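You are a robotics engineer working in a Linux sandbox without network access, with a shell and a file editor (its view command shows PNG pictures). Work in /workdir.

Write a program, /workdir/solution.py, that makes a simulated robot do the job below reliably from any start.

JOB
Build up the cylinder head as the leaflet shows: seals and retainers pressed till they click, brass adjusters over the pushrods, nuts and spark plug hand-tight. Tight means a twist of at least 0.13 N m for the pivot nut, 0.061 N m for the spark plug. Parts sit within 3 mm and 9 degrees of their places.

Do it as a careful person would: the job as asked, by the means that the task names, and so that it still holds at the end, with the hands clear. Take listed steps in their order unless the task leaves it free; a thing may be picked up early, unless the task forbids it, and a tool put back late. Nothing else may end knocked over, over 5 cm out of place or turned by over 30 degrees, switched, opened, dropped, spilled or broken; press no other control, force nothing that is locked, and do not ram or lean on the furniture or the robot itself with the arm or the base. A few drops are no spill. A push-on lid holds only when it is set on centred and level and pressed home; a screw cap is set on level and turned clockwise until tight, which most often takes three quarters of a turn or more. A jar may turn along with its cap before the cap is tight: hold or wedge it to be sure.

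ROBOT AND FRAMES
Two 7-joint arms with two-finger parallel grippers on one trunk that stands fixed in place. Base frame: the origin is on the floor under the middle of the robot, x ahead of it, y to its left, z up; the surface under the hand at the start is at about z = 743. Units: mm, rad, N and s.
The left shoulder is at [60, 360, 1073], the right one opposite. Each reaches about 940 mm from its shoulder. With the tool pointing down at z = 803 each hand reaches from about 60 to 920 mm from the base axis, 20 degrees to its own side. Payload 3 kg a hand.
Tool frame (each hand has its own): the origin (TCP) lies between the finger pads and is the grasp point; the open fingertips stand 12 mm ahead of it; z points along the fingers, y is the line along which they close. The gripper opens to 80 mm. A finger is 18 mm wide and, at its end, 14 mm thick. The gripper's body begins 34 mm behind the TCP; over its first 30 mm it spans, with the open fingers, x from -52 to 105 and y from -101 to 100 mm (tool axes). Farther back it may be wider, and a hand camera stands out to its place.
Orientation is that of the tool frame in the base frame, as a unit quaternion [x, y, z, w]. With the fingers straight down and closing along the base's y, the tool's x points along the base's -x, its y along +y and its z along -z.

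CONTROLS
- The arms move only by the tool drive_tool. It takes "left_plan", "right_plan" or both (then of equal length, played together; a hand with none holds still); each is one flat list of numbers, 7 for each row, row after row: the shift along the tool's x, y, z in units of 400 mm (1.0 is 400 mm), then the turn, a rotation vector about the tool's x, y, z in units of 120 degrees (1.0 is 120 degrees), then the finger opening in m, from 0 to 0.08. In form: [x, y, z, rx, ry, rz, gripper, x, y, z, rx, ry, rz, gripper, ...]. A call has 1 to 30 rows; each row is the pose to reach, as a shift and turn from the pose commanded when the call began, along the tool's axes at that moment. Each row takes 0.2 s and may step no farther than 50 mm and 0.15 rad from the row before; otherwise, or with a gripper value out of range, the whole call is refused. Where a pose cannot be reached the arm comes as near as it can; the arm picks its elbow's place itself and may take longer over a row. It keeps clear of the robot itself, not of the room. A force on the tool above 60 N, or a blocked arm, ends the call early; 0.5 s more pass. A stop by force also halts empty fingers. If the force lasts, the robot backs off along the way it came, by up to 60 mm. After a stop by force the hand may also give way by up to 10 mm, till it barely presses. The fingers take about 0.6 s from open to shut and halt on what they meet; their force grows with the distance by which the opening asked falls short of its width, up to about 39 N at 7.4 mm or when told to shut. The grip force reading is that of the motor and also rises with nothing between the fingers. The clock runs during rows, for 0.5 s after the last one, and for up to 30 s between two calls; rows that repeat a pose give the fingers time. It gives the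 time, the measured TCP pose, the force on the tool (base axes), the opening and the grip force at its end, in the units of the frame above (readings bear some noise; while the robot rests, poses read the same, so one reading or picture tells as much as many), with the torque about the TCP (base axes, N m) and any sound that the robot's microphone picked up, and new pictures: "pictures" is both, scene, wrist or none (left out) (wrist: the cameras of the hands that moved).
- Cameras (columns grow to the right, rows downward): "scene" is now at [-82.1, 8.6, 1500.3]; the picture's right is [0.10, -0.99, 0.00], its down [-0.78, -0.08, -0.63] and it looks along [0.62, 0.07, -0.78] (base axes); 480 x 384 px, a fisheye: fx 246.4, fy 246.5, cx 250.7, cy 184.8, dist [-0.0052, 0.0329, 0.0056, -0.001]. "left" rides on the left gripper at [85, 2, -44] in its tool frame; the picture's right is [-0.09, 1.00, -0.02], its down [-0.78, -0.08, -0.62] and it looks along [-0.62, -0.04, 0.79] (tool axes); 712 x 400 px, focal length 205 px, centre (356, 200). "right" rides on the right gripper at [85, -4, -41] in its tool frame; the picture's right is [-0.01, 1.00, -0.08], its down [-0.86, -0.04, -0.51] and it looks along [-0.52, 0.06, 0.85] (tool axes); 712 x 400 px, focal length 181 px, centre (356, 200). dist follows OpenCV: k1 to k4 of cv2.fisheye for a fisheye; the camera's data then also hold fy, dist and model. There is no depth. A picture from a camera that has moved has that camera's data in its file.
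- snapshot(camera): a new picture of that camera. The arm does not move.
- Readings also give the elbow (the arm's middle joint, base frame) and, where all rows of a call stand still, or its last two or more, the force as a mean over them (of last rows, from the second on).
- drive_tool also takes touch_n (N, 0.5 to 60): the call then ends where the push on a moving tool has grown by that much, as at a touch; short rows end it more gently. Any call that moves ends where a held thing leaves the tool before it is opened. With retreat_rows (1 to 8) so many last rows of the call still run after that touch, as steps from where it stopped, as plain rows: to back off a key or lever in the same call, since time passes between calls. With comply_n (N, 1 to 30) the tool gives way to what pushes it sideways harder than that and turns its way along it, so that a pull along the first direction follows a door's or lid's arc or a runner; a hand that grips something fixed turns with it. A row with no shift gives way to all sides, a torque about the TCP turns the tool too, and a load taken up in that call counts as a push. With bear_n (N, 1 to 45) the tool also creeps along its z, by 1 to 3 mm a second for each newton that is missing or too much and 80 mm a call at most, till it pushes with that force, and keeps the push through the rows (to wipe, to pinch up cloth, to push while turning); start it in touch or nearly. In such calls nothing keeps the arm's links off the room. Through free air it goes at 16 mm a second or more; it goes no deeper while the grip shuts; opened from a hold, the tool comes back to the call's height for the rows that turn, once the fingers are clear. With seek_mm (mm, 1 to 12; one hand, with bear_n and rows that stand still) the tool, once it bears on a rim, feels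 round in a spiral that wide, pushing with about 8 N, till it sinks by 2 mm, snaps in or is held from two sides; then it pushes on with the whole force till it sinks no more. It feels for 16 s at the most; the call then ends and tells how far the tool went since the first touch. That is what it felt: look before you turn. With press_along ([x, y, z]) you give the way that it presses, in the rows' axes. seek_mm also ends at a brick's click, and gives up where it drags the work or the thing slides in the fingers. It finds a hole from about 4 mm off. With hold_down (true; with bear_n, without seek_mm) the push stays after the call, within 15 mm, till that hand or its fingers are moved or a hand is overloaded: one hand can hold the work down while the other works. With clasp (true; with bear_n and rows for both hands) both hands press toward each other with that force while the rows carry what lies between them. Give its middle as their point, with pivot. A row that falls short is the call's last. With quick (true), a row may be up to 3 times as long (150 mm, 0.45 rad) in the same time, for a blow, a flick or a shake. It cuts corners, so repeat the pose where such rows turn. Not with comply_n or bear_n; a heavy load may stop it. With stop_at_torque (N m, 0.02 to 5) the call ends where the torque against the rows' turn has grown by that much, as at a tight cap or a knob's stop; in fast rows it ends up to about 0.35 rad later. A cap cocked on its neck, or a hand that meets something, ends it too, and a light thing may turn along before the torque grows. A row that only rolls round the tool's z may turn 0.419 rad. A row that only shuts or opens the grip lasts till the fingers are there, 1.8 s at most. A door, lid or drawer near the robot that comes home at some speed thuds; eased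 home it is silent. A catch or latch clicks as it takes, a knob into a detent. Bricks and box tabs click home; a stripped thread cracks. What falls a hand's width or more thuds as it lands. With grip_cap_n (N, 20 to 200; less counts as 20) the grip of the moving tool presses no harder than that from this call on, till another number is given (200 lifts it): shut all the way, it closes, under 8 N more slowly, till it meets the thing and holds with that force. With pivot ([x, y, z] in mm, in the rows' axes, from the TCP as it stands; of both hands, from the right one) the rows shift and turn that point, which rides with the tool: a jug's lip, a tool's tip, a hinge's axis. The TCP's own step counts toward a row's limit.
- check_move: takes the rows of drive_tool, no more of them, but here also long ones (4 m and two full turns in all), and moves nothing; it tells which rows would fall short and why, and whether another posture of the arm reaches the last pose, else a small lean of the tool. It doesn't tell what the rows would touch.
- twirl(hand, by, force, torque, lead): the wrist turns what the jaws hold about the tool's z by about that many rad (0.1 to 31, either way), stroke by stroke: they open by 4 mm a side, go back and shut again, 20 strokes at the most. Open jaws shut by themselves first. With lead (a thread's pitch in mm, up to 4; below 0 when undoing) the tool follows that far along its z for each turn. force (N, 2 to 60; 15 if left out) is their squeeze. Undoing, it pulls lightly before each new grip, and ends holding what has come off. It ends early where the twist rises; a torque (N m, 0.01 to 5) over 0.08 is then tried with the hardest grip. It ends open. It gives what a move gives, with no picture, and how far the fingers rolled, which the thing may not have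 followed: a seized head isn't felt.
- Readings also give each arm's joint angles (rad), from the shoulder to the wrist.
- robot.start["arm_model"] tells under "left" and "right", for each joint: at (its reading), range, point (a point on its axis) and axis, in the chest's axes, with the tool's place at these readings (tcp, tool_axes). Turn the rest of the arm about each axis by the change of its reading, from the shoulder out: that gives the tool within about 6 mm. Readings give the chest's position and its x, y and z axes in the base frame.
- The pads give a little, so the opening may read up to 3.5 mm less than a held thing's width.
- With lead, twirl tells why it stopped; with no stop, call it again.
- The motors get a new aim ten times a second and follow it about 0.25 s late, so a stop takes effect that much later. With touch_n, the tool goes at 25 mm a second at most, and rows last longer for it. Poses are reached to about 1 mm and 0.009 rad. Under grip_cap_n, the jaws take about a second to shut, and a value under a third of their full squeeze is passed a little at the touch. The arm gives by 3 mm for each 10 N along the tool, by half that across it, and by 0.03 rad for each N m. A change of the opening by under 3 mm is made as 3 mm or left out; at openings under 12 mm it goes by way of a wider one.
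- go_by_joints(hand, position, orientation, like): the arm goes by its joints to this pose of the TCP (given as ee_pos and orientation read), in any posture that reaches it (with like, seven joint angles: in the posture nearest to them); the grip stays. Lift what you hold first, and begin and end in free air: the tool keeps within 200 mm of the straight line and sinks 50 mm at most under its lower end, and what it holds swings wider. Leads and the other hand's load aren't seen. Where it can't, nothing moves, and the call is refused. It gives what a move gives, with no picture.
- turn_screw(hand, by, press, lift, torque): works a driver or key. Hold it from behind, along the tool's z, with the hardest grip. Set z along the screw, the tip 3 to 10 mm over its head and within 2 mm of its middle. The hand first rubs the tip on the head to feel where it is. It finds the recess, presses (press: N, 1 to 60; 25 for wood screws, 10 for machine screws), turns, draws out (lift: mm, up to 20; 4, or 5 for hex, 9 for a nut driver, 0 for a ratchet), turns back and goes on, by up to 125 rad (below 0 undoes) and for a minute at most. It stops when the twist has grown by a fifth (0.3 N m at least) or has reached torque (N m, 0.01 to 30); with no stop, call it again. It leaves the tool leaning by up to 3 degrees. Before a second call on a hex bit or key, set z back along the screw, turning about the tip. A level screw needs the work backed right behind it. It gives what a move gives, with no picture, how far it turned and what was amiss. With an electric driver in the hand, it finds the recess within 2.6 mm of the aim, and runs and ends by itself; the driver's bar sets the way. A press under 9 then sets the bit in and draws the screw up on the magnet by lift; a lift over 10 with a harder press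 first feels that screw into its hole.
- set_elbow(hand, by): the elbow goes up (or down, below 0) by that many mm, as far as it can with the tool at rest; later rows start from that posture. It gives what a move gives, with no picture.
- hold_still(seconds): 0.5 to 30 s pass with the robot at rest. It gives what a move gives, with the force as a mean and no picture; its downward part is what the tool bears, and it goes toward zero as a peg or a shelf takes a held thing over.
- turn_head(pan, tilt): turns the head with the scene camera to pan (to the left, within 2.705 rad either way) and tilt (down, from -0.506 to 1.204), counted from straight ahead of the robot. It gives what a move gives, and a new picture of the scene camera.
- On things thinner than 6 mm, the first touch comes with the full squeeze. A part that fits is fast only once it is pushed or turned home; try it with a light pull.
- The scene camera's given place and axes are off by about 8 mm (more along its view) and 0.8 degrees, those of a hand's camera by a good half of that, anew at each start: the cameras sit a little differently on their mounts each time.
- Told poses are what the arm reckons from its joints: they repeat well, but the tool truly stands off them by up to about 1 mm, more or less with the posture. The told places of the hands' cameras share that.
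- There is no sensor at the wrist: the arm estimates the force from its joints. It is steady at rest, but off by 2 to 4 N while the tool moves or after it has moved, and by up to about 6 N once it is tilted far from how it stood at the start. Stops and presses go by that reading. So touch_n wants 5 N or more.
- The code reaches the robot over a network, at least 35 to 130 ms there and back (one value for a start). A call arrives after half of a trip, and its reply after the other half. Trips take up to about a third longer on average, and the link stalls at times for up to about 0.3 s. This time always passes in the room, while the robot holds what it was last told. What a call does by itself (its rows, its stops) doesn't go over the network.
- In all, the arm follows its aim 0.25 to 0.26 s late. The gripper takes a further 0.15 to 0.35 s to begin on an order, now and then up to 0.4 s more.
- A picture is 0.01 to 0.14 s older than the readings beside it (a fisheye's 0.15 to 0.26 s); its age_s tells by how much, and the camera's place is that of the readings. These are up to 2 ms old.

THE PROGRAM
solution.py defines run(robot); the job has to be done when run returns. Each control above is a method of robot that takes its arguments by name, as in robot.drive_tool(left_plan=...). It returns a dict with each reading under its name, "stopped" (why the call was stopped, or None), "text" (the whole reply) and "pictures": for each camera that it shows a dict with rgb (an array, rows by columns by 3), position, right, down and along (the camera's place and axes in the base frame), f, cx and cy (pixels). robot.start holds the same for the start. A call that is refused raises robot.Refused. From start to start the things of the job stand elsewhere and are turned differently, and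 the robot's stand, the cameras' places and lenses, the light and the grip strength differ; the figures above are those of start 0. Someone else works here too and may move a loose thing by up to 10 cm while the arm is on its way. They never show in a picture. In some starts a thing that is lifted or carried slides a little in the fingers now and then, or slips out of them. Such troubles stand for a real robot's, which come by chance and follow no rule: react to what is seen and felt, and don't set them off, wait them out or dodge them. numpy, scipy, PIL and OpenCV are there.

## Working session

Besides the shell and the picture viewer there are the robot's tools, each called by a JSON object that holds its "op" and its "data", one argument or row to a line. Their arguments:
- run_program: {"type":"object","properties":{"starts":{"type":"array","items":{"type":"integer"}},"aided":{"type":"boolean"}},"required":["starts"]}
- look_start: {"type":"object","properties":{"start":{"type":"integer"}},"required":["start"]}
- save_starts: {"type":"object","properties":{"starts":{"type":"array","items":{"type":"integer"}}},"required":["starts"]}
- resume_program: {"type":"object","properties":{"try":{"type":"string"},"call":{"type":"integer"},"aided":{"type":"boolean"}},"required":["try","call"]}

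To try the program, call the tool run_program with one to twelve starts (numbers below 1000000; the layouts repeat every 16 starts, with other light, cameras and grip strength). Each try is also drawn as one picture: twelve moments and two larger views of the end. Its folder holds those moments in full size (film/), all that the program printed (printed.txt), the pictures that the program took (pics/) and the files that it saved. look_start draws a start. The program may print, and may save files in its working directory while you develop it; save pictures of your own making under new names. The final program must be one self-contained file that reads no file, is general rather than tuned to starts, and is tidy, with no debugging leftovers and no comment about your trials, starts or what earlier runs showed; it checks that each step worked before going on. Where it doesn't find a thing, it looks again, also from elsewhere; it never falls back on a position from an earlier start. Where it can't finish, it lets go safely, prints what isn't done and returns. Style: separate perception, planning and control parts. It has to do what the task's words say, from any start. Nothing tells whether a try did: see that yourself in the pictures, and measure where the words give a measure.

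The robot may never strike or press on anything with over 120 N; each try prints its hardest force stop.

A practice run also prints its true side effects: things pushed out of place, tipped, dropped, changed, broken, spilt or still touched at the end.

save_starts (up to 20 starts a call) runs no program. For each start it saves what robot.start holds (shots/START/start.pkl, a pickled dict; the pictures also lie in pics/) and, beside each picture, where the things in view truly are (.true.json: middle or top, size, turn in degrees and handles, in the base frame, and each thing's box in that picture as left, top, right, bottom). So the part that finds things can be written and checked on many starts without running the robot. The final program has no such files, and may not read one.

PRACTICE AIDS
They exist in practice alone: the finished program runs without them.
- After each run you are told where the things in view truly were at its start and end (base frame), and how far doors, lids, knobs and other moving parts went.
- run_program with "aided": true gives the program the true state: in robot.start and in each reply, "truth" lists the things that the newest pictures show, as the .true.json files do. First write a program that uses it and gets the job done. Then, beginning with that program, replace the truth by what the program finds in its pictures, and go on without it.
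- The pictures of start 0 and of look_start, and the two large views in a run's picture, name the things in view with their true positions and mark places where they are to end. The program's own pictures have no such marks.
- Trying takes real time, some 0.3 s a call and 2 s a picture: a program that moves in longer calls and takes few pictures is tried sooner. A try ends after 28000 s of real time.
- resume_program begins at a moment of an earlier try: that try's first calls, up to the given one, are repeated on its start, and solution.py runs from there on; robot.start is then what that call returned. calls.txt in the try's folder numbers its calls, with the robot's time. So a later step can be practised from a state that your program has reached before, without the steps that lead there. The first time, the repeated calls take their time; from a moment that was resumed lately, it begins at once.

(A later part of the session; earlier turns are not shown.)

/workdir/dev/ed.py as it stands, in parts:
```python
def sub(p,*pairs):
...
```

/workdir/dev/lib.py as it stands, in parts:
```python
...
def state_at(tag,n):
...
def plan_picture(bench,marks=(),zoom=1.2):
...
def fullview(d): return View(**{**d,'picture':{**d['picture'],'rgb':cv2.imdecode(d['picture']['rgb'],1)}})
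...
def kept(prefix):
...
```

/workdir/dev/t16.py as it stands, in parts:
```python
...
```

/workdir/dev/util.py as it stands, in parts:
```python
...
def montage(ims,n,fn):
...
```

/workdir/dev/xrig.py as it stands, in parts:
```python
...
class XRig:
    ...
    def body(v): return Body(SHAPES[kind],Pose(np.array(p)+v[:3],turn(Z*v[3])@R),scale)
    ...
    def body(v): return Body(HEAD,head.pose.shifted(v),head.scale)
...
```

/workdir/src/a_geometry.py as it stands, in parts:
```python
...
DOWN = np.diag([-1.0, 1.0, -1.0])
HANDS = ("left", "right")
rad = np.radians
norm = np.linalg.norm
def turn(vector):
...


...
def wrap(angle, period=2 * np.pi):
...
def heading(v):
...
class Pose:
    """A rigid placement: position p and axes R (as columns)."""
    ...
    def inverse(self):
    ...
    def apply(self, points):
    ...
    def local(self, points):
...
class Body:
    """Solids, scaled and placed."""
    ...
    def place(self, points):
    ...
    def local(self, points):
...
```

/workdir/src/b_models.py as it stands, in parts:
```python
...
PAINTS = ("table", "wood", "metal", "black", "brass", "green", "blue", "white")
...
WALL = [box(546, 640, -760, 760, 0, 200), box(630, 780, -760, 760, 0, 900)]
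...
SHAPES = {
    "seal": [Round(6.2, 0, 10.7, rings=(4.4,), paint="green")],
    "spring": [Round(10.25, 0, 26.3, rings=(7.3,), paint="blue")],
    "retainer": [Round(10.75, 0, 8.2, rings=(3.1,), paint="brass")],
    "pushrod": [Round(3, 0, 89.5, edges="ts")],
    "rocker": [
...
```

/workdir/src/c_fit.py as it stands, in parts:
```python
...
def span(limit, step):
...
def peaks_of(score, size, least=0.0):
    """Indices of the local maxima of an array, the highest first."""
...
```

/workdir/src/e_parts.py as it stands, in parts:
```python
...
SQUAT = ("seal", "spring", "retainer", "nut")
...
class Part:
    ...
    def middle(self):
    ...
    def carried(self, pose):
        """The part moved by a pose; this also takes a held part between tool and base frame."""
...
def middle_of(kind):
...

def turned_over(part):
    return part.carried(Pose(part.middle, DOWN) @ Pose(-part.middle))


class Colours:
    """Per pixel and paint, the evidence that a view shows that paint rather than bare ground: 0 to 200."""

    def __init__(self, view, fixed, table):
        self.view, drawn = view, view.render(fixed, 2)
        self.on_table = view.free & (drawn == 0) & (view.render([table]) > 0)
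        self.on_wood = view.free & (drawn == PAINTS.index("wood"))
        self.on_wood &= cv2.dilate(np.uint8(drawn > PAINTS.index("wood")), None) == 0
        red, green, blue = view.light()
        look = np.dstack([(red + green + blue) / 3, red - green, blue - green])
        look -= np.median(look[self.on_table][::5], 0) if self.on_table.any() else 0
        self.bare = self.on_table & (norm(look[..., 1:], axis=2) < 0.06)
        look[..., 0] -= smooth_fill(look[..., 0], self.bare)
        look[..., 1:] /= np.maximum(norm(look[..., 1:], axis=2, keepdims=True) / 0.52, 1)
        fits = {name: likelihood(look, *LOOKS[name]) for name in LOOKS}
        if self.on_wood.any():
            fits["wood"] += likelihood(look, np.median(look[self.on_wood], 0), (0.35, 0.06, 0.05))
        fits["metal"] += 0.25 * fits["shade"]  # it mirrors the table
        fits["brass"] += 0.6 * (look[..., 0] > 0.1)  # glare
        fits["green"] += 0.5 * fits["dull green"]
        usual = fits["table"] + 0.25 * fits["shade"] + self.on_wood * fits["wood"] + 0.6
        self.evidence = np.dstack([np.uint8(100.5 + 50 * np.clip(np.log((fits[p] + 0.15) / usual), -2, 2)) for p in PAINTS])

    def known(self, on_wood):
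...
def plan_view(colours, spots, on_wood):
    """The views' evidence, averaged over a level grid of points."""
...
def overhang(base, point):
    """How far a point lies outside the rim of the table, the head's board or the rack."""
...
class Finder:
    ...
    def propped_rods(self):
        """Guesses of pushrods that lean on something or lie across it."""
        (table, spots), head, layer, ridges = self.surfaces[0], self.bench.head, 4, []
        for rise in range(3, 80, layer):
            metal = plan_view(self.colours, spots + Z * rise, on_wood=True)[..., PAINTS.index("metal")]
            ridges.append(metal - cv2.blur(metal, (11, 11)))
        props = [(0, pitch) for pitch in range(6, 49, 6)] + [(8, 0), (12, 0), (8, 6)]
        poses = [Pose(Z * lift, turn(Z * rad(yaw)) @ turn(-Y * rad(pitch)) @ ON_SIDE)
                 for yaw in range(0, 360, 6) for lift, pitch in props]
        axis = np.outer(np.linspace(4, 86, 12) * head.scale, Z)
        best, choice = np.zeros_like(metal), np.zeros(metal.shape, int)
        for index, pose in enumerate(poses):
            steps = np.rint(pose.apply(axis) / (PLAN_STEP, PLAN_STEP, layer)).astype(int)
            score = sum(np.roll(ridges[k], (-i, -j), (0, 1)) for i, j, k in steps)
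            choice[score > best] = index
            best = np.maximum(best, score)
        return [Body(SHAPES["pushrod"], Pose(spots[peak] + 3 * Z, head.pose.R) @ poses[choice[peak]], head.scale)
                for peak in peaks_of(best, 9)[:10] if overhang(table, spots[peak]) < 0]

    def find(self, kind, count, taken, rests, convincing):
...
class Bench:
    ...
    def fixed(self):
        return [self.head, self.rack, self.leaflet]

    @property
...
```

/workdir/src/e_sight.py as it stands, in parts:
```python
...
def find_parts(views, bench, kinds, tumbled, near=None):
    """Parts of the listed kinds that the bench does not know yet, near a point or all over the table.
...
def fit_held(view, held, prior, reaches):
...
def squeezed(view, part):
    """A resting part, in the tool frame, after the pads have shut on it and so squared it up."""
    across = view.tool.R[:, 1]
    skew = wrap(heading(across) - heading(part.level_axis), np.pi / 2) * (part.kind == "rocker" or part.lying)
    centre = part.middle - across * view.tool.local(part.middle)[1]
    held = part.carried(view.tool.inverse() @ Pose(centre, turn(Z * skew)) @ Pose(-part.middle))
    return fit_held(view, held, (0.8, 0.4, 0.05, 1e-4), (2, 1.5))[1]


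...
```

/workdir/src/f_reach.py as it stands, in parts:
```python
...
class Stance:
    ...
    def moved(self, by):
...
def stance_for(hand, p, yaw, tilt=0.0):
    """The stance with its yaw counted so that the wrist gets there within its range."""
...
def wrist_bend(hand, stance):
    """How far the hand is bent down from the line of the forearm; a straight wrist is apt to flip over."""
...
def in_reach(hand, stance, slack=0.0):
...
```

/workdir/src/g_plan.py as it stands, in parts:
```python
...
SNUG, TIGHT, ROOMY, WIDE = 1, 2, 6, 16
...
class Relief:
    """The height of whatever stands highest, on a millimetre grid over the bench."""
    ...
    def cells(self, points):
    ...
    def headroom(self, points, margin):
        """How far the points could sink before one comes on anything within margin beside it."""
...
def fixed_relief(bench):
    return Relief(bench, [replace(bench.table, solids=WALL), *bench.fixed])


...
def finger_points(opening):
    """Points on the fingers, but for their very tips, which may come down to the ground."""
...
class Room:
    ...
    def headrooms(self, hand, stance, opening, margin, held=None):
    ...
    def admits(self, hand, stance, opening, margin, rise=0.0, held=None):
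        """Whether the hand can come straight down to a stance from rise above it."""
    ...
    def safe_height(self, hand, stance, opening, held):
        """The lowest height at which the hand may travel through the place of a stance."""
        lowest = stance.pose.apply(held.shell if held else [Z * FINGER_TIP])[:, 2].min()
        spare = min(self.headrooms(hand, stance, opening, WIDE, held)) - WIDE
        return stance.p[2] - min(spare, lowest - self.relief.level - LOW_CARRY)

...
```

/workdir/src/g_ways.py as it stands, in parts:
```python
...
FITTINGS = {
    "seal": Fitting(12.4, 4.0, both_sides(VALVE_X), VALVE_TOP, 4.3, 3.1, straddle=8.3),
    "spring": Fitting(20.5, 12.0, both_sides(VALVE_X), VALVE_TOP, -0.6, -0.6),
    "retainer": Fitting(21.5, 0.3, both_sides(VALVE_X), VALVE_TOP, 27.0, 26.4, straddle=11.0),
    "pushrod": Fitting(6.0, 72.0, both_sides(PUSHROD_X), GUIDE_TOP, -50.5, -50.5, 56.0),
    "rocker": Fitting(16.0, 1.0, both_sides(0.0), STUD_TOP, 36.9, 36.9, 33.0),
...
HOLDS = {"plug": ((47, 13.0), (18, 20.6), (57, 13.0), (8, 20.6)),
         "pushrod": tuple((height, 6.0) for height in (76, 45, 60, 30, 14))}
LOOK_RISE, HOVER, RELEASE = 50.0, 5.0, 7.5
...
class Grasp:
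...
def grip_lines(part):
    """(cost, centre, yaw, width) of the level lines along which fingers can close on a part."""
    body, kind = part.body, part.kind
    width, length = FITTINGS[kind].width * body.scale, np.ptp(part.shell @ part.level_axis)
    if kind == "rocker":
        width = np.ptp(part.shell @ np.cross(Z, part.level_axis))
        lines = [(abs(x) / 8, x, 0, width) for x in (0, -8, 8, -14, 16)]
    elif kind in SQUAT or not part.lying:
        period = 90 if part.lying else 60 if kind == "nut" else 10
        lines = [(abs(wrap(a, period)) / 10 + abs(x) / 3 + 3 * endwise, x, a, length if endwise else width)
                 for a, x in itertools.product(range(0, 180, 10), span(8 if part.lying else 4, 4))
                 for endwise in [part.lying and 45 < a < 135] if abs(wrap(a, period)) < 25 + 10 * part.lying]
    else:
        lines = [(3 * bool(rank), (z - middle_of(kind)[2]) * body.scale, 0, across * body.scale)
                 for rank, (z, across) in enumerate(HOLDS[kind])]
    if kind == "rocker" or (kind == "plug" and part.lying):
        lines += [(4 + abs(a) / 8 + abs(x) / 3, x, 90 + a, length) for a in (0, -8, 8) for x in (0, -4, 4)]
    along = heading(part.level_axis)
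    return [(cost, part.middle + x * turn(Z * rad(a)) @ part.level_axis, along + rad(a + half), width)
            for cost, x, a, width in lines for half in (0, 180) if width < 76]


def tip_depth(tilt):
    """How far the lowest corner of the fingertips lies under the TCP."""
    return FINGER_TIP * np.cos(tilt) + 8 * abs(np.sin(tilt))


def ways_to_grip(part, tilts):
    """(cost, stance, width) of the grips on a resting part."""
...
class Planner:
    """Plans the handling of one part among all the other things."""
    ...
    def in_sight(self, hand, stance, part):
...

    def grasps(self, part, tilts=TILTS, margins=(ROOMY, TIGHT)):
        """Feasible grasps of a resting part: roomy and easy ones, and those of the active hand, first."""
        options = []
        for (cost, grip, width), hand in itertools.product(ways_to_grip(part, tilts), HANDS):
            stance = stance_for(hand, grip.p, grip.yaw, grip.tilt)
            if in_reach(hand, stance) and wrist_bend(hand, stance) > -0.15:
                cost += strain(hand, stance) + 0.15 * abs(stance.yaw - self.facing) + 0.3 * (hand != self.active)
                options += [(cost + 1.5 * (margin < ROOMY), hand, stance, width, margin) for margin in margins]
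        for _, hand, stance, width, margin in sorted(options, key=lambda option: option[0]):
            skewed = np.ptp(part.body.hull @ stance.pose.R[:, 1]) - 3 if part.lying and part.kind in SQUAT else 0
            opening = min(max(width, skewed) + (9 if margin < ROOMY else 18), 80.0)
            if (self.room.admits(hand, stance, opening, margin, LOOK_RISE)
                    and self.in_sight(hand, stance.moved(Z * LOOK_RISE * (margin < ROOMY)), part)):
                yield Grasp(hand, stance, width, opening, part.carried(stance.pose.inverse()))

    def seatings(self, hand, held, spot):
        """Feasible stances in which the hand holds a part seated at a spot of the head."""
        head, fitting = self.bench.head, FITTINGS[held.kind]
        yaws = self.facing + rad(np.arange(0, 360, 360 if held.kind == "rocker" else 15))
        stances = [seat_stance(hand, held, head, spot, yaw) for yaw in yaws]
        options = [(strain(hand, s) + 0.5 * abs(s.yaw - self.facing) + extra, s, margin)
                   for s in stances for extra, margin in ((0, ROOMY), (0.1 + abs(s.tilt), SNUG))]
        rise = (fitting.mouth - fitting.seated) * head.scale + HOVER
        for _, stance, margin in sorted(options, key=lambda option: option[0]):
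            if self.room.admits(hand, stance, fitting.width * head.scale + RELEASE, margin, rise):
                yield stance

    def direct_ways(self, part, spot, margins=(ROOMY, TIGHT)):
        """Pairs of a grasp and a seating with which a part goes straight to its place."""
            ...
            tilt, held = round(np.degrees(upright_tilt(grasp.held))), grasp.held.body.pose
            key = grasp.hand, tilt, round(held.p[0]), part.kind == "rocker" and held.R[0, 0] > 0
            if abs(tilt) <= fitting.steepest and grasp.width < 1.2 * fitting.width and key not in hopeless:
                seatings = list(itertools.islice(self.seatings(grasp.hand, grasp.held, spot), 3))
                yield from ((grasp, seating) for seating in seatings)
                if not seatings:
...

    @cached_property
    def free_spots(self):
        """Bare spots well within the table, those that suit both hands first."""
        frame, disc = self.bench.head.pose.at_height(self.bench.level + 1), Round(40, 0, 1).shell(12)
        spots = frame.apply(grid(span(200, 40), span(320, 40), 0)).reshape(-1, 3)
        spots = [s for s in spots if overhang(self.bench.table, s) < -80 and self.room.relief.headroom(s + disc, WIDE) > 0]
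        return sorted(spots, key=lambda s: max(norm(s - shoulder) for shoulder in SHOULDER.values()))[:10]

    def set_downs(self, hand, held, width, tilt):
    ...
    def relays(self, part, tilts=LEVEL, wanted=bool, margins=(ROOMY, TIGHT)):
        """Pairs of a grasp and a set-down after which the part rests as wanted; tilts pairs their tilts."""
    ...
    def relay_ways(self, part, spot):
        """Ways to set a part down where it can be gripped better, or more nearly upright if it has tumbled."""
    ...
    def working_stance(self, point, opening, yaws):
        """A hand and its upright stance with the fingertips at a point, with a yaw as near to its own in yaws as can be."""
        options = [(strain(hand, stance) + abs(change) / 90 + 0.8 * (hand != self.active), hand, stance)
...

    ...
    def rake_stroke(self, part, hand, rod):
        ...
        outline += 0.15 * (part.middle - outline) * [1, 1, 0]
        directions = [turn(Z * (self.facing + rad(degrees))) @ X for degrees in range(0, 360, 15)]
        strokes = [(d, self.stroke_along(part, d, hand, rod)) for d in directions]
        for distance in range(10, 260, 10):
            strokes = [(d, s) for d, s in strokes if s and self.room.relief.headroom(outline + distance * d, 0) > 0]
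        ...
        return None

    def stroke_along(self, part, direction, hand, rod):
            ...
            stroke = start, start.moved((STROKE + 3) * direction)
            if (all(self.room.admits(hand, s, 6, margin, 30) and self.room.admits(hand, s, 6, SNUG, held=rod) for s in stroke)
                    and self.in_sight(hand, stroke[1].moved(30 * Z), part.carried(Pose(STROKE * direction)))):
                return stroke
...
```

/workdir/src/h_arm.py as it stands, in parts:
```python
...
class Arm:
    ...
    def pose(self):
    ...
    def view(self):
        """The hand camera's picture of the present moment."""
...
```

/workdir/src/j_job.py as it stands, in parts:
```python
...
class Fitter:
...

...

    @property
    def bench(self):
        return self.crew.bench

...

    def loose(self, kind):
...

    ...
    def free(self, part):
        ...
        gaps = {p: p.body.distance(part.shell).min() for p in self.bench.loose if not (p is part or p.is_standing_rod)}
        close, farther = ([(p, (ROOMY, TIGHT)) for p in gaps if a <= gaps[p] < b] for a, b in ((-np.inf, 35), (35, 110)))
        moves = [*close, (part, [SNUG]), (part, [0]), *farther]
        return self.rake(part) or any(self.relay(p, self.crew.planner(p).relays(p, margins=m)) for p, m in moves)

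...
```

View /workdir/v/b.png

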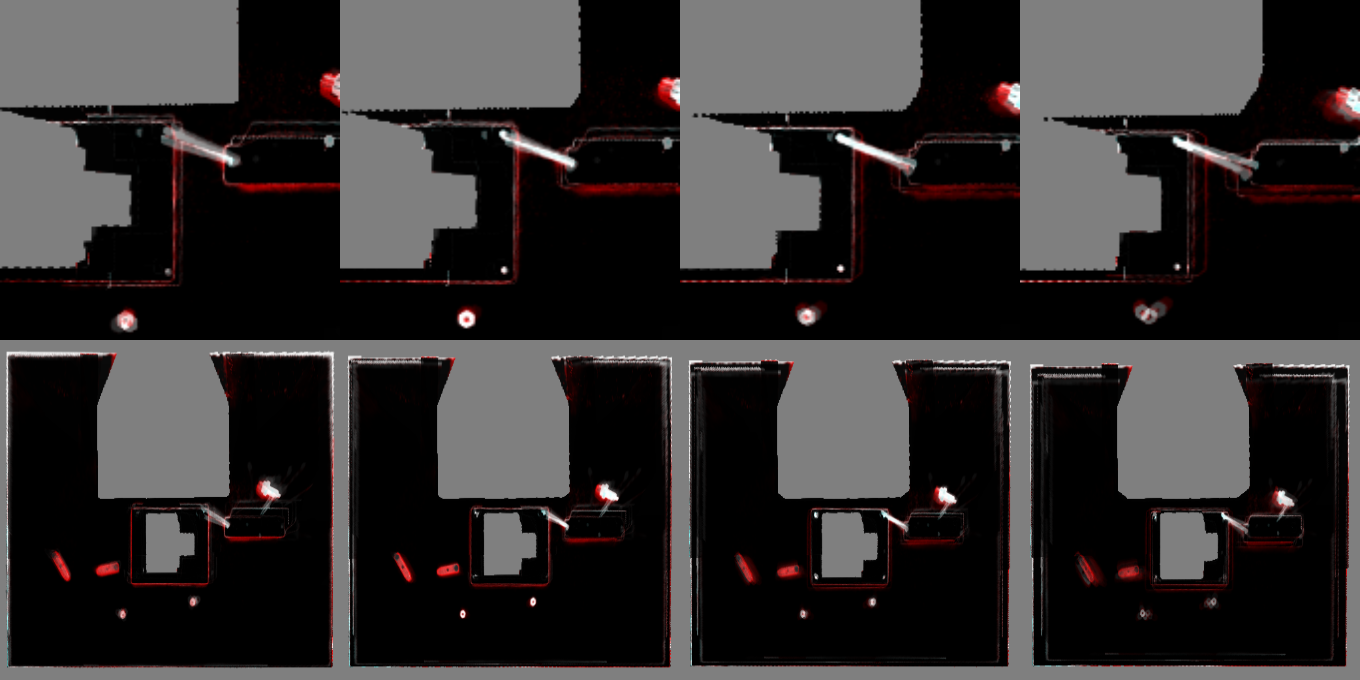

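```bash
cd /workdir/dev && export OMP_NUM_THREADS=1 OPENBLAS_NUM_THREADS=1 && cat ed.py calls.py && python3 calls.py 025_start89 168 196 | cut -c1-210; echo ...; python3 calls.py 025_start89 280 300 | cut -c1-210
```

```text
def sub(p,*pairs):
    p='/workdir/src/'+p if '/' not in p else p; s=open(p).read()
    for a,b in pairs:
        if isinstance(a,tuple):
            i=s.index(a[0]); j=s.index(a[1],i) if a[1] else len(s); s=s[:i]+b+s[j:]
        else:
            assert a in s,a; s=s.replace(a,b,1)
    open(p,'w').write(s)
import sys,glob,pickle,numpy as np
tag=sys.argv[1]; d=sorted(glob.glob(f'/workdir/runs/*_start{tag}' if '_' not in tag else f'/workdir/runs/{tag}'))[-1]
L=pickle.load(open(d+'/log.pkl','rb')); a,b=(list(map(int,sys.argv[2:]))+[len(L)])[:2]; a%=len(L)
for n in range(a,min(b+1,len(L))):
    name,kw,r=L[n]; h=kw.get('hand') or kw.get('camera') or ('left' if 'left_plan' in kw else 'right')
    o={k:(np.round(v,2).tolist() if not isinstance(v,str) else v) for k,v in kw.items() if 'plan' not in k and k not in('hand','press_along','pictures')}
    if isinstance(r,str): print(n,name,'REFUSED',r[:200]); continue
    if name=='check_move': print(n,name,r['text'][:200]); continue
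    if h+'_ee_pos' not in r: print(n,name); continue
    print(n,name[:5],h[0],len(kw.get(h+'_plan',[]))//7,'t%.0f'%r['t'],*r[h+'_ee_pos'],'F',*np.round(r[h+'_ft_force']).astype(int),'op',r[h+'_opening'],'P'*bool(r['pictures']),*[f'{k[:5]}={v}' for k,v in o.items() if k not in('touch_n','force','lead')],str(r['stopped'] or '').split('hand): ')[-1].replace('the force on the tool changed by as much as was asked','TOUCH').split(';')[0][:60],r.get('heard') or '',r.get('fingers rolled',''))
168 check_move every row is in reach
169 drive l 13 t409 674.5 -56.0 869.0 F 0 -1 0 op 23.6 P   
170 set_e l 0 t410 674.8 -56.2 869.4 F -1 0 0 op 23.6  by=250   
171 snapshot
172 drive l 14 t414 675.7 -54.7 819.1 F 1 0 0 op 23.6 P   
173 drive l 2 t415 675.6 -54.8 819.3 F 1 0 0 op 4.3 P   
174 drive l 30 t422 674.7 133.3 886.1 F 1 -1 1 op 4.3    
175 drive l 3 t423 675.0 133.7 847.6 F -1 1 0 op 4.3 P   
176 drive l 7 t426 675.5 131.9 848.9 F 0 -1 1 op 4.3    
177 drive l 8 t429 675.6 131.9 819.1 F 0 -1 2 op 4.3    
178 drive l 7 t431 675.8 151.3 818.7 F -1 -1 1 op 4.3    
179 drive l 6 t432 675.7 150.7 848.7 F -1 1 1 op 4.3 P   
180 drive l 29 t440 670.8 146.1 898.9 F -1 -1 0 op 4.3    
181 drive l 8 t442 670.3 145.5 848.9 F 1 -1 1 op 4.3    
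182 drive l 8 t445 670.6 145.7 818.7 F -1 0 2 op 4.6    
183 drive l 7 t447 670.4 164.2 818.4 F 0 -1 1 op 4.6    
184 drive l 6 t448 670.7 164.6 849.6 F -2 -1 1 op 4.6 P   
185 drive l 3 t451 677.7 156.9 849.1 F 0 0 1 op 4.6    
186 drive l 8 t454 677.5 156.6 819.0 F 0 -1 1 op 4.6    
187 drive l 7 t456 672.9 175.2 818.9 F -1 -1 0 op 4.6    
188 drive l 6 t457 673.1 174.9 849.1 F -1 0 0 op 4.6 P   
189 drive l 14 t463 675.2 169.3 848.9 F 0 -1 0 op 4.6    
190 drive l 8 t465 676.0 169.1 820.0 F 0 0 1 op 4.6    
191 drive l 7 t467 675.8 188.4 820.1 F 1 -1 0 op 4.6    
192 drive l 6 t469 675.6 188.0 849.2 F 0 -1 2 op 4.6 P   
193 drive l 6 t472 680.6 182.7 849.9 F 0 -1 2 op 4.6    
194 drive l 8 t474 680.3 182.8 819.7 F -1 -2 1 op 4.6    
195 drive l 7 t476 680.2 201.5 819.7 F 0 -2 1 op 4.6    
196 drive l 6 t478 680.8 201.5 849.6 F -1 -2 2 op 4.6 P   
...
280 drive r 6 t658 766.1 -72.9 847.8 F 1 -1 1 op 4.6 P   
281 drive r 4 t660 762.8 -56.1 848.2 F 0 -1 0 op 4.6    
282 drive r 8 t662 762.6 -56.3 818.0 F 0 0 1 op 4.6    
283 drive r 7 t664 768.1 -75.0 817.9 F 0 1 1 op 4.6    
284 drive r 6 t666 767.6 -74.8 848.0 F 0 -2 1 op 4.6 P   
285 drive r 4 t667 776.8 -55.9 848.5 F 0 -2 0 op 4.6    
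286 drive r 8 t670 776.3 -55.9 817.9 F 0 0 0 op 4.6    
287 drive r 7 t672 777.1 -75.0 817.1 F 0 0 -1 op 4.6    
288 drive r 6 t674 776.2 -74.8 847.3 F 0 0 0 op 4.6 P   
289 drive r 4 t675 762.9 -66.7 848.7 F 0 -1 2 op 4.6    
290 drive r 8 t678 762.6 -66.9 817.9 F 0 -1 1 op 4.6    
291 drive r 7 t680 767.6 -85.2 817.8 F -1 0 -1 op 4.6    
292 drive r 6 t682 767.6 -84.8 847.8 F 0 0 1 op 4.6 P   
293 drive r 7 t684 675.6 -55.5 859.7 F 1 -1 2 op 4.6    
294 drive r 17 t688 675.3 -55.7 820.0 F 0 0 0 op 4.6  TOUCH  
295 drive r 12 t691 675.3 -55.7 820.0 F 0 0 1 op 9.3    
296 drive r 2 t693 675.3 -55.7 820.0 F 1 0 0 op 15.3    
297 drive r 1 t694 675.3 -55.7 820.0 F 1 0 1 op 15.3    
298 drive r 8 t696 748.9 -137.6 904.3 F 0 0 0 op 79.6 P   
299 drive r 14 t699 780.0 -159.7 904.2 F -1 0 1 op 79.6 P   
300 set_e r 0 t700 780.2 -159.8 904.6 F 0 -1 1 op 79.6  by=250   
```

```bash
cd /workdir/dev && export OMP_NUM_THREADS=1 OPENBLAS_NUM_THREADS=1 && rm -rf /workdir/keep/src_025 && cp -r ../src /workdir/keep/src_025 && ./par.sh t9.py 0 3 4 5 7 8 9 10 11 12 13 14 18 33 38 > /tmp/t9_old.txt; python3 t16.py > /tmp/t16_old.txt 2>&1; cat > x.py <<'E'
from ed import sub
sub('e_parts.py',
('''        return [self.head, self.rack, self.leaflet]
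''','''        return [self.head, self.rack, self.leaflet, self.wall]
'''),
('''    @property
    def fixed(self):
''','''    @cached_property
    def wall(self):
        return replace(self.table, solids=WALL)

    @property
    def fixed(self):
'''),
('''            metal = plan_view(self.colours, spots + Z * rise, on_wood=True)[..., PAINTS.index("metal")]
            ridges.append(metal - cv2.blur(metal, (11, 11)))
''','''            plan = plan_view(self.colours, spots + Z * rise, on_wood=True)
            shine = plan[..., [PAINTS.index("metal"), PAINTS.index("white")]].max(2).clip(0)
            ridges.append(shine - cv2.blur(shine, (11, 11)))
'''),
('np.zeros_like(metal), np.zeros(metal.shape, int)','np.zeros_like(shine), np.zeros(shine.shape, int)'),
('''        return [Body(SHAPES["pushrod"], Pose(spots[peak] + 3 * Z, head.pose.R) @ poses[choice[peak]], head.scale)
                for peak in peaks_of(best, 9)[:10] if overhang(table, spots[peak]) < 0]
''','''        peaks = [peak for peak in peaks_of(best, 9, 0.5) if overhang(table, spots[peak]) < -30]
        return [Body(SHAPES["pushrod"], Pose(spots[peak] + 3 * Z, head.pose.R) @ poses[choice[peak]], head.scale)
                for peak in peaks[:10]]
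'''),
('''        self.evidence = np.dstack([np.uint8(100.5 + 50 * np.clip(np.log((fits[p] + 0.15) / usual), -2, 2)) for p in PAINTS])
''','''        odds = np.dstack([(fits[paint] + 0.15) / usual for paint in PAINTS])
        self.evidence = np.uint8(100.5 + 50 * np.clip(np.log(odds), -2, 2))
'''),
('''def turned_over(part):
    return part.carried(Pose(part.middle, DOWN) @ Pose(-part.middle))
''','''def turned_over(part):
    return part.carried(Pose(part.middle, DOWN) @ Pose(-part.middle))


def skew_in(tool, part):
    """The angle by which the shutting pads of a tool turn a resting part."""
    skew = heading(tool.R[:, 1]) + np.pi / 2 - heading(part.level_axis)
    return wrap(skew, np.pi if part.kind == "pushrod" else np.pi / 2) * (part.kind == "rocker" or part.lying)


def squared_up(tool, part, share=1.0):
    """A resting part after the pads have centred it and turned it by this share of its skew."""
    pivot = tool.p if part.kind == "pushrod" else part.middle
    turned = part.carried(Pose(pivot, turn(Z * share * skew_in(tool, part))) @ Pose(-pivot))
    return turned.carried(Pose(-tool.R[:, 1] * tool.local(pivot if share < 1 else turned.middle)[1]))
'''))
sub('e_sight.py',
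(('    across = view.tool.R[:, 1]\n    skew','    return fit_held(view, held, (0.8'),'''    held = squared_up(view.tool, part).carried(view.tool.inverse())
'''),
('''    """A resting part, in the tool frame, after the pads have shut on it and so squared it up."""''','''    """A resting part, in the tool frame, after the pads have shut on it."""'''))
sub('g_plan.py',
('Relief(bench, [replace(bench.table, solids=WALL), *bench.fixed])','Relief(bench, bench.fixed)'),
('''        """The lowest height at which the hand may travel through the place of a stance."""
''','''        """The lowest height at which the hand may travel through the place of a stance, straddling nothing."""
'''),
('''        spare = min(self.headrooms(hand, stance, opening, WIDE, held)) - WIDE
''','''        between = self.relief.headroom(stance.pose.apply(finger_points(0)), WIDE)
        spare = min(between, *self.headrooms(hand, stance, opening, WIDE, held)) - WIDE
'''))
sub('g_ways.py',
('''        lines = [(3 * bool(rank), (z - middle_of(kind)[2]) * body.scale, 0, across * body.scale)
                 for rank, (z, across) in enumerate(HOLDS[kind])]
''','''        lines = [(3 * bool(rank) + abs(a) / 5, (z - middle_of(kind)[2]) * body.scale, a, across * body.scale)
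                 for rank, (z, across) in enumerate(HOLDS[kind]) for a in span(60 * (kind == "pushrod"), 15)]
'''),
('''    along = heading(part.level_axis)
    return [(cost, part.middle + x * turn(Z * rad(a)) @ part.level_axis, along + rad(a + half), width)
''','''    along, swivel = heading(part.level_axis), Z * (kind != "pushrod")
    return [(cost, part.middle + x * turn(swivel * rad(a)) @ part.level_axis, along + rad(a + half), width)
'''),
(('''            skewed = np.ptp(part.body.hull''','    def seatings('),'''            opening = min(max(width, skewed_width(stance.pose, part)) + (9 if margin < ROOMY else 18), 80.0)
            if (self.room.admits(hand, stance, opening, margin, LOOK_RISE) and self.squares_up(stance, part)
                    and self.in_sight(hand, stance.moved(Z * LOOK_RISE * (margin < ROOMY)), part)):
                yield Grasp(hand, stance, width, opening, squared_up(stance.pose, part).carried(stance.pose.inverse()))

'''),
('''    def grasps(self, part,''','''    def squares_up(self, stance, part):
        """Whether shutting fingers can swing a pushrod that lies askew between them round; other parts are short."""
        if part.kind != "pushrod" or abs(skew_in(stance.pose, part)) < 0.1:
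            return True
        swept = np.concatenate([squared_up(stance.pose, part, share).shell for share in (0.35, 0.7, 1)])
        return abs(stance.tilt) < rad(25) and self.room.relief.headroom(swept, 0) > -3

    def grasps(self, part,'''),
('''def tip_depth(tilt):''','''def skewed_width(tool, part):
    """The opening that a lying round part needs between fingers that are askew to it."""
    if part.kind == "pushrod":
        skew = abs(skew_in(tool, part))
        return (FITTINGS[part.kind].width * part.body.scale + 18 * np.sin(skew)) / np.cos(skew)
    return np.ptp(part.body.hull @ tool.R[:, 1]) - 3 if part.lying and part.kind in SQUAT else 0


def tip_depth(tilt):'''),
('''        directions = [turn(Z * (self.facing + rad(degrees))) @ X for degrees in range(0, 360, 15)]
''','''        directions = [turn(Z * (self.facing + rad(degrees))) @ X for degrees in range(0, 360, 15)]
        directions = [d for d in directions if part.kind != "pushrod" or abs(d @ part.level_axis) < 0.5]
'''),
('''        spots = [s for s in spots if overhang(self.bench.table, s) < -80 and self.room.relief.headroom(s + disc, WIDE) > 0]
''','''        spots = [s for s in spots
                 if overhang(self.bench.table, s) < -80 and self.room.relief.headroom(s + disc, WIDE) > 0]
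'''),
('''        """A hand and its upright stance with the fingertips at a point, with a yaw as near to its own in yaws as can be."""''','''        """A hand and its upright stance with the fingertips at a point; yaws gives each hand's preferred yaw."""'''),
('''            if (all(self.room.admits(hand, s, 6, margin, 30) and self.room.admits(hand, s, 6, SNUG, held=rod) for s in stroke)
                    and self.in_sight''','''            if (all(self.room.admits(hand, s, 6, margin, 30) for s in stroke)
                    and all(self.room.admits(hand, s, 6, SNUG, held=rod) for s in stroke)
                    and self.in_sight'''))
sub('j_job.py',
('''        close, farther = ([(p, (ROOMY, TIGHT)) for p in gaps if a <= gaps[p] < b] for a, b in ((-np.inf, 35), (35, 110)))
''','''        close = [(p, (ROOMY, TIGHT)) for p in gaps if gaps[p] < 35]
        farther = [(p, (ROOMY, TIGHT)) for p in gaps if 35 <= gaps[p] < 110]
'''))
E
python3 x.py; awk 'length>120' ../src/*.py
cat > t21.py <<'E'
from lib import *
_,cams=state_at('023_start104',16)
d=lambda a:round(np.degrees(a)); ims=[];out=[]
for e in kept('find'):
    if 'pushrod' not in e['kinds'] or hash(e['tag'][-2:])is None or e['tag'][:3] not in sys.argv[1:]: continue
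    T=[t for t in e['true'] if t['name']=='pushrod' and np.diff(t['foot_top_z'])[0]<80][-1:]
    if not T: continue
    b=e['bench']; b.phantoms=[]; V=[fullview(v) for v in e['views']]; t=time.time()
    r=find_parts(V,b,['pushrod'],True,e['near'])
    print(e['tag'],e['n'],len(V),'%.0fs'%(time.time()-t),'true',T[0]['centre'],'old',[p.middle.round() for p in e['found'] if p.kind=='pushrod'],'new',[(p.middle.round(),d(np.arcsin(p.uprightness))) for p in r],end=' ')
    if r and r[0].lying and not any(o[0]==e['tag'] and norm(o[3].middle-r[0].middle)<8 for o in out):
        p=r[0]; b.loose.append(p); out.append((e['tag'],e['n'],b,p)); t=time.time(); P=Planner(b,cams,p,'left'); spot=FITTINGS[p.kind].spots[-1]
        w=next(P.direct_ways(p,spot),None); q=None if w else next(P.relay_ways(p,spot),None); s=None if w or q else next(P.relays(p,margins=[SNUG]),None)
        print([x and (x[0].hand,d(x[0].stance.tilt),'skew',d(skew_in(x[0].stance.pose,p)),round(x[0].opening)) for x in (w,q,s)],'%.0fs'%(time.time()-t),end='')
    print(flush=True)
pickle.dump(out,open(f'/workdir/keep/rods_{sys.argv[1]}.pkl','wb'))
E
./par.sh t21.py 021 022 025 026 | sed 's/array//g'
```

```text
021_start53 160 3 3s true [755.0, -266.0, 740.0] old [([ 753., -266.,  741.])] new [(([ 753., -266.,  741.]), 0)] [None, None, None] 1s
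021_start81 182 3 3s true [630.0, 93.0, 738.0] old [([629.,  90., 739.])] new [(([630.,  90., 739.]), 0)] [None, None, None] 1s
021_start81 246 3 0s true [630.0, 93.0, 738.0] old [([ 547., -193.,  786.])] new [(([ 547., -193.,  786.]), 90)] 
021_start81 438 3 0s true [586.0, 119.0, 738.0] old [([571.,  26., 758.])] new [(([ 546., -188.,  785.]), 90)] 
021_start81 463 12 1s true [586.0, 119.0, 738.0] old [([586., 117., 739.]), ([769., 521., 738.])] new [(([ 545., -189.,  785.]), 90)] 
021_start81 486 12 8s true [586.0, 119.0, 738.0] old [([585., 114., 740.]), ([570.,  26., 758.])] new [(([586., 117., 740.]), 2)] [None, None, None] 1s
021_start81 506 12 1s true [586.0, 119.0, 738.0] old [([ 546., -188.,  785.]), ([586., 117., 740.])] new [(([ 546., -188.,  785.]), 90)] 
021_start81 666 3 3s true [573.0, 122.0, 738.0] old [([573., 120., 739.])] new [(([573., 120., 740.]), 0)] [None, None, ('left', -24, 'skew', 15, 20)] 1s
021_start85 142 3 3s true [760.0, -389.0, 740.0] old [([ 764., -109.,  759.])] new [(([ 761., -388.,  741.]), -3)] [None, ('right', 0, 'skew', 0, 24), None] 1s
021_start85 280 12 8s true [760.0, -389.0, 740.0] old [([ 759., -388.,  742.])] new [(([ 759., -388.,  742.]), 1)] 
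021_start89 183 2 2s true [651.0, -123.0, 736.0] old [([ 652., -124.,  738.])] new [(([ 652., -124.,  738.]), 0)] [None, ('right', 12, 'skew', 0, 15), None] 1s
021_start91 192 3 3s true [686.0, -19.0, 738.0] old [([687., -20., 739.])] new [(([687., -20., 740.]), 0)] [None, ('right', 6, 'skew', 0, 15), None] 1s
022_start53 162 3 1s true [799.0, -276.0, 740.0] old [([ 799., -277.,  741.])] new [(([ 799., -276.,  741.]), -1)] [None, None, None] 1s
022_start89 139 2 2s true [690.0, -20.0, 752.0] old [] new [(([690., -19., 753.]), 21)] [None, ('right', 0, 'skew', 0, 24), None] 1s
022_start89 152 12 7s true [690.0, -20.0, 752.0] old [] new [(([689., -18., 754.]), 23)] 
022_start89 205 12 8s true [690.0, -20.0, 752.0] old [([663., 142., 755.])] new [(([690., -18., 755.]), 22)] 
022_start89 219 12 8s true [690.0, -20.0, 752.0] old [([660., 157., 755.])] new [(([659., 157., 758.]), 3)] [None, None, None] 1s
022_start91 173 3 2s true [675.0, -24.0, 750.0] old [] new [(([673., -25., 753.]), -1)] [None, ('left', 0, 'skew', 0, 24), None] 1s
022_start91 189 12 8s true [675.0, -24.0, 750.0] old [] new [(([673., -24., 753.]), -1)] 
022_start91 226 12 8s true [675.0, -24.0, 750.0] old [] new [(([675., -24., 750.]), 0)] 
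022_start91 248 12 8s true [675.0, -24.0, 750.0] old [([902., 727., 739.])] new [(([675., -22., 752.]), 1)] 
022_start97 207 3 2s true [479.0, -226.0, 738.0] old [([ 479., -228.,  741.])] new [(([ 477., -227.,  742.]), 1)] [None, ('left', 0, 'skew', 0, 24), None] 1s
025_start111 199 3 1s true [682.0, -218.0, 747.0] old [([ 681., -219.,  750.])] new [(([ 681., -219.,  750.]), 0)] [None, None, None] 1s
025_start111 224 12 7s true [682.0, -218.0, 747.0] old [([ 681., -220.,  749.])] new [(([ 681., -220.,  749.]), 0)] 
025_start111 238 12 7s true [682.0, -218.0, 747.0] old [([ 681., -220.,  750.])] new [(([ 681., -220.,  750.]), 0)] 
025_start111 258 12 7s true [682.0, -218.0, 747.0] old [] new [(([ 683., -218.,  749.]), -1)] 
025_start89 167 2 1s true [750.0, -72.0, 736.0] old [([754., -71., 737.])] new [(([754., -71., 736.]), 0)] [None, None, None] 1s
025_start89 302 3 2s true [770.0, -73.0, 736.0] old [([612., -95., 736.])] new [(([612., -95., 736.]), 0)] [None, ('left', 0, 'skew', 0, 24), None] 1s
025_start89 307 3 1s true [770.0, -73.0, 736.0] old [([771., -74., 737.])] new [(([771., -74., 737.]), 0)] [None, None, None] 1s
025_start89 351 12 8s true [770.0, -73.0, 736.0] old [([771., -74., 738.])] new [(([771., -74., 738.]), 1)] 
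025_start98 196 3 1s true [676.0, -99.0, 760.0] old [] new [(([ 677., -100.,  762.]), 16)] [None, ('right', -24, 'skew', -15, 20), None] 1s
025_start98 218 12 7s true [676.0, -99.0, 760.0] old [([891., 447., 749.])] new [(([ 678., -100.,  762.]), 13)] 
025_start98 248 12 8s true [676.0, -99.0, 760.0] old [([873., 519., 748.])] new [(([ 678., -100.,  763.]), 13)] 
025_start98 272 12 7s true [676.0, -99.0, 760.0] old [([906., 389., 748.])] new [(([ 679., -100.,  762.]), 16)] 
025_start99 199 3 1s true [676.0, -245.0, 753.0] old [([ 675., -245.,  754.])] new [(([ 675., -245.,  754.]), 16)] [None, ('right', 0, 'skew', 0, 24), None] 1s
```

```bash
cd /workdir/dev && export OMP_NUM_THREADS=1 OPENBLAS_NUM_THREADS=1 && cat > t22.py <<'E'
from lib import *
_,cams=state_at('023_start104',16)
d=lambda a:round(np.degrees(a)); ims=[]
for tag,n,b,p in kept('rods'):
    if (tag[-2:],n) not in (('53',160),('81',182),('53',162),('11',199),('89',167),('89',307)): continue
    P=Planner(b,cams,p,'left'); res={}
    for (cost,grip,width),hand in itertools.product(ways_to_grip(p,(0,-12,12,-24,24)),HANDS):
        s=stance_for(hand,grip.p,grip.yaw,grip.tilt)
        if not in_reach(hand,s): continue
        op=min(skewed_width(s.pose,p)+9,80); k=(round(p.body.local(s.p)[2]),d(skew_in(s.pose,p)))
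        hr=list(P.room.headrooms(hand,s,op,TIGHT)); v=(min(hr)>=0,hr[0]>=0,P.squares_up(s,p),P.in_sight(hand,s.moved(50*Z),p),wrist_bend(hand,s)>-.15,round(min(hr[1:])))
        res[k]=max(res.get(k,v),v)
    print(tag,n)
    for z in sorted({k[0] for k in res}): print('  ',z,' '.join('%4d:%s%s%4d'%(k[1],'F' if v[1] else '.','S' if v[2] else '.',v[5]) for k,v in sorted(res.items()) if k[0]==z))
    im=plan_picture(b,[(p.body.place(np.outer(np.arange(0,90,3),Z)),(255,0,0)),(p.body.pose.p,(255,255,255))],1)
    c=Relief(b,[],fixed_relief(b)).cells(p.middle[None]); r,q=899-c[0][0],1319-c[1][0]; ims.append(np.pad(im,((200,200),(200,200),(0,0)))[r+50:r+350,q:q+400])
montage(ims,3,'/workdir/v/b.png')
E
python3 t22.py
```

```text
021_start53 160
   14  -60:.S -39  -45:.S -18  -30:.S -35  -15:.S -35    0:.S -27   15:..  -3   30:F. -35   45:..  10   60:F.  15
   30  -60:.S -42  -45:.S  29  -30:.S -33  -15:.S -35    0:.S -34   15:.. -21   30:.. -30   45:..   1   60:F.  -9
   45  -60:.. -46  -45:..  30  -30:.. -31  -15:.S -35    0:.S -35   15:.S -37   30:.S -35   45:.S -18   60:.. -15
   60  -60:F.   7  -45:F.  31  -30:.. -22  -15:.. -35    0:.S -35   15:.S -35   30:.S -39   45:.S -37   60:.S -34
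   76  -60:F.  -6  -45:F.  10  -30:F. -17  -15:F. -33    0:FS -36   15:.S -39   30:.S -43   45:.S -58   60:.S -55
021_start81 182
   14  -60:.. -33  -45:.. -35  -30:.. -55  -15:.. -78    0:.S -95   15:.S -97   30:.. -83   45:.. -63   60:.. -45
   30  -60:.. -37  -45:.. -29  -30:.. -59  -15:.. -82    0:.S-100   15:.S-102   30:.S -87   45:.. -67   60:.. -49
   45  -60:.. -31  -45:.. -31  -30:.. -65  -15:.. -88    0:.S-104   15:.S-107   30:.. -93   45:.. -72   60:.. -49
   60  -60:.. -31  -45:.. -35  -30:.. -69  -15:.. -92    0:.S-109   15:.S-111   30:.. -96   45:.. -76   60:.. -45
   76  -60:.. -24  -45:.. -41  -30:.. -74  -15:.. -97    0:.S-114   15:.S-116   30:..-102   45:.. -82   60:.. -42
022_start53 162
   14  -60:.. -28  -45:..-100  -30:..-116  -15:.S-117    0:.S-102   15:.S -80   30:.. -51   45:.. -16   60:..   2
   30  -60:.. -51  -45:.. -90  -30:.S-106  -15:.S-107    0:.S -93   15:.. -71   30:.. -41   45:.. -17   60:F.   3
   45  -60:.. -69  -45:.S -80  -30:.S -97  -15:.S -98    0:.S -83   15:.. -63   30:.. -31   45:F.  -9   60:F.  -2
   60  -60:.S -59  -45:.S -72  -30:.S -88  -15:FS -89    0:FS -75   15:F. -53   30:F. -22   45:F.   1   60:F.   1
   76  -60:.S -50  -45:.S -63  -30:FS -78  -15:FS -79    0:FS -63   15:F. -43   30:F. -25   45:F.  11   60:F.   5
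025_start111 199
   14  -60:..   5  -45:F. -19  -30:F. -31  -15:F.  11    0:FS -20   15:F. -79   30:F. -82   45:.. -66   60:.. -45
   30  -60:.. -28  -45:.. -24  -30:.. -32  -15:.. -28    0:FS -68   15:.S -92   30:.. -92   45:.. -77   60:.. -55
   45  -60:.. -20  -45:.. -32  -30:.. -32  -15:.. -35    0:.S -87   15:.S-102   30:.S-102   45:.. -86   60:.. -64
   60  -60:.. -22  -45:.. -32  -30:.. -35  -15:.. -75    0:.S -96   15:.S-111   30:.S-111   45:.. -95   60:.. -73
   76  -60:.. -23  -45:.. -34  -30:.. -47  -15:.. -85    0:.S-106   15:.S-121   30:..-120   45:..-105   60:.. -82
025_start89 167
   14  -60:F.   8  -45:F. -24  -30:FS -50  -15:FS -62    0:FS -76   15:FS -68   30:FS -59   45:F. -36   60:F.  -4
   30  -60:F.  11  -45:FS -27  -30:FS -52  -15:FS -60    0:FS -75   15:FS -67   30:FS -58   45:F. -35   60:F.  -3
   45  -60:F.  11  -45:FS -38  -30:FS -51  -15:FS -59    0:FS -74   15:FS -65   30:FS -57   45:FS -47   60:FS -14
   60  -60:F.  19  -45:F. -41  -30:FS -49  -15:FS -59    0:FS -72   15:FS -64   30:FS -65   45:FS -47   60:F. -29
   76  -60:F.  13  -45:F. -41  -30:F. -50  -15:FS -63    0:FS -71   15:FS -63   30:FS -72   45:F. -56   60:F. -23
025_start89 307
   14  -60:..   0  -45:..   0  -30:.. -14  -15:.. -71    0:FS -95   15:.S -90   30:.S -74   45:.S -49   60:.. -16
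   30  -60:..   0  -45:..  -7  -30:.. -38  -15:.S -84    0:.S -98   15:.S -93   30:.S -75   45:.S -50   60:.. -17
   45  -60:..   0  -45:.. -22  -30:.. -66  -15:.S -86    0:.S -99   15:.S -94   30:.S -77   45:.. -53   60:.. -18
   60  -60:..  -2  -45:.. -31  -30:.S -67  -15:.S -87    0:.S-100   15:.S -96   30:.. -78   45:.. -55   60:.. -21
   76  -60:..  -6  -45:.S -39  -30:.S -70  -15:.S -88    0:.S-103   15:.S -97   30:.. -81   45:.. -56   60:.. -22
```

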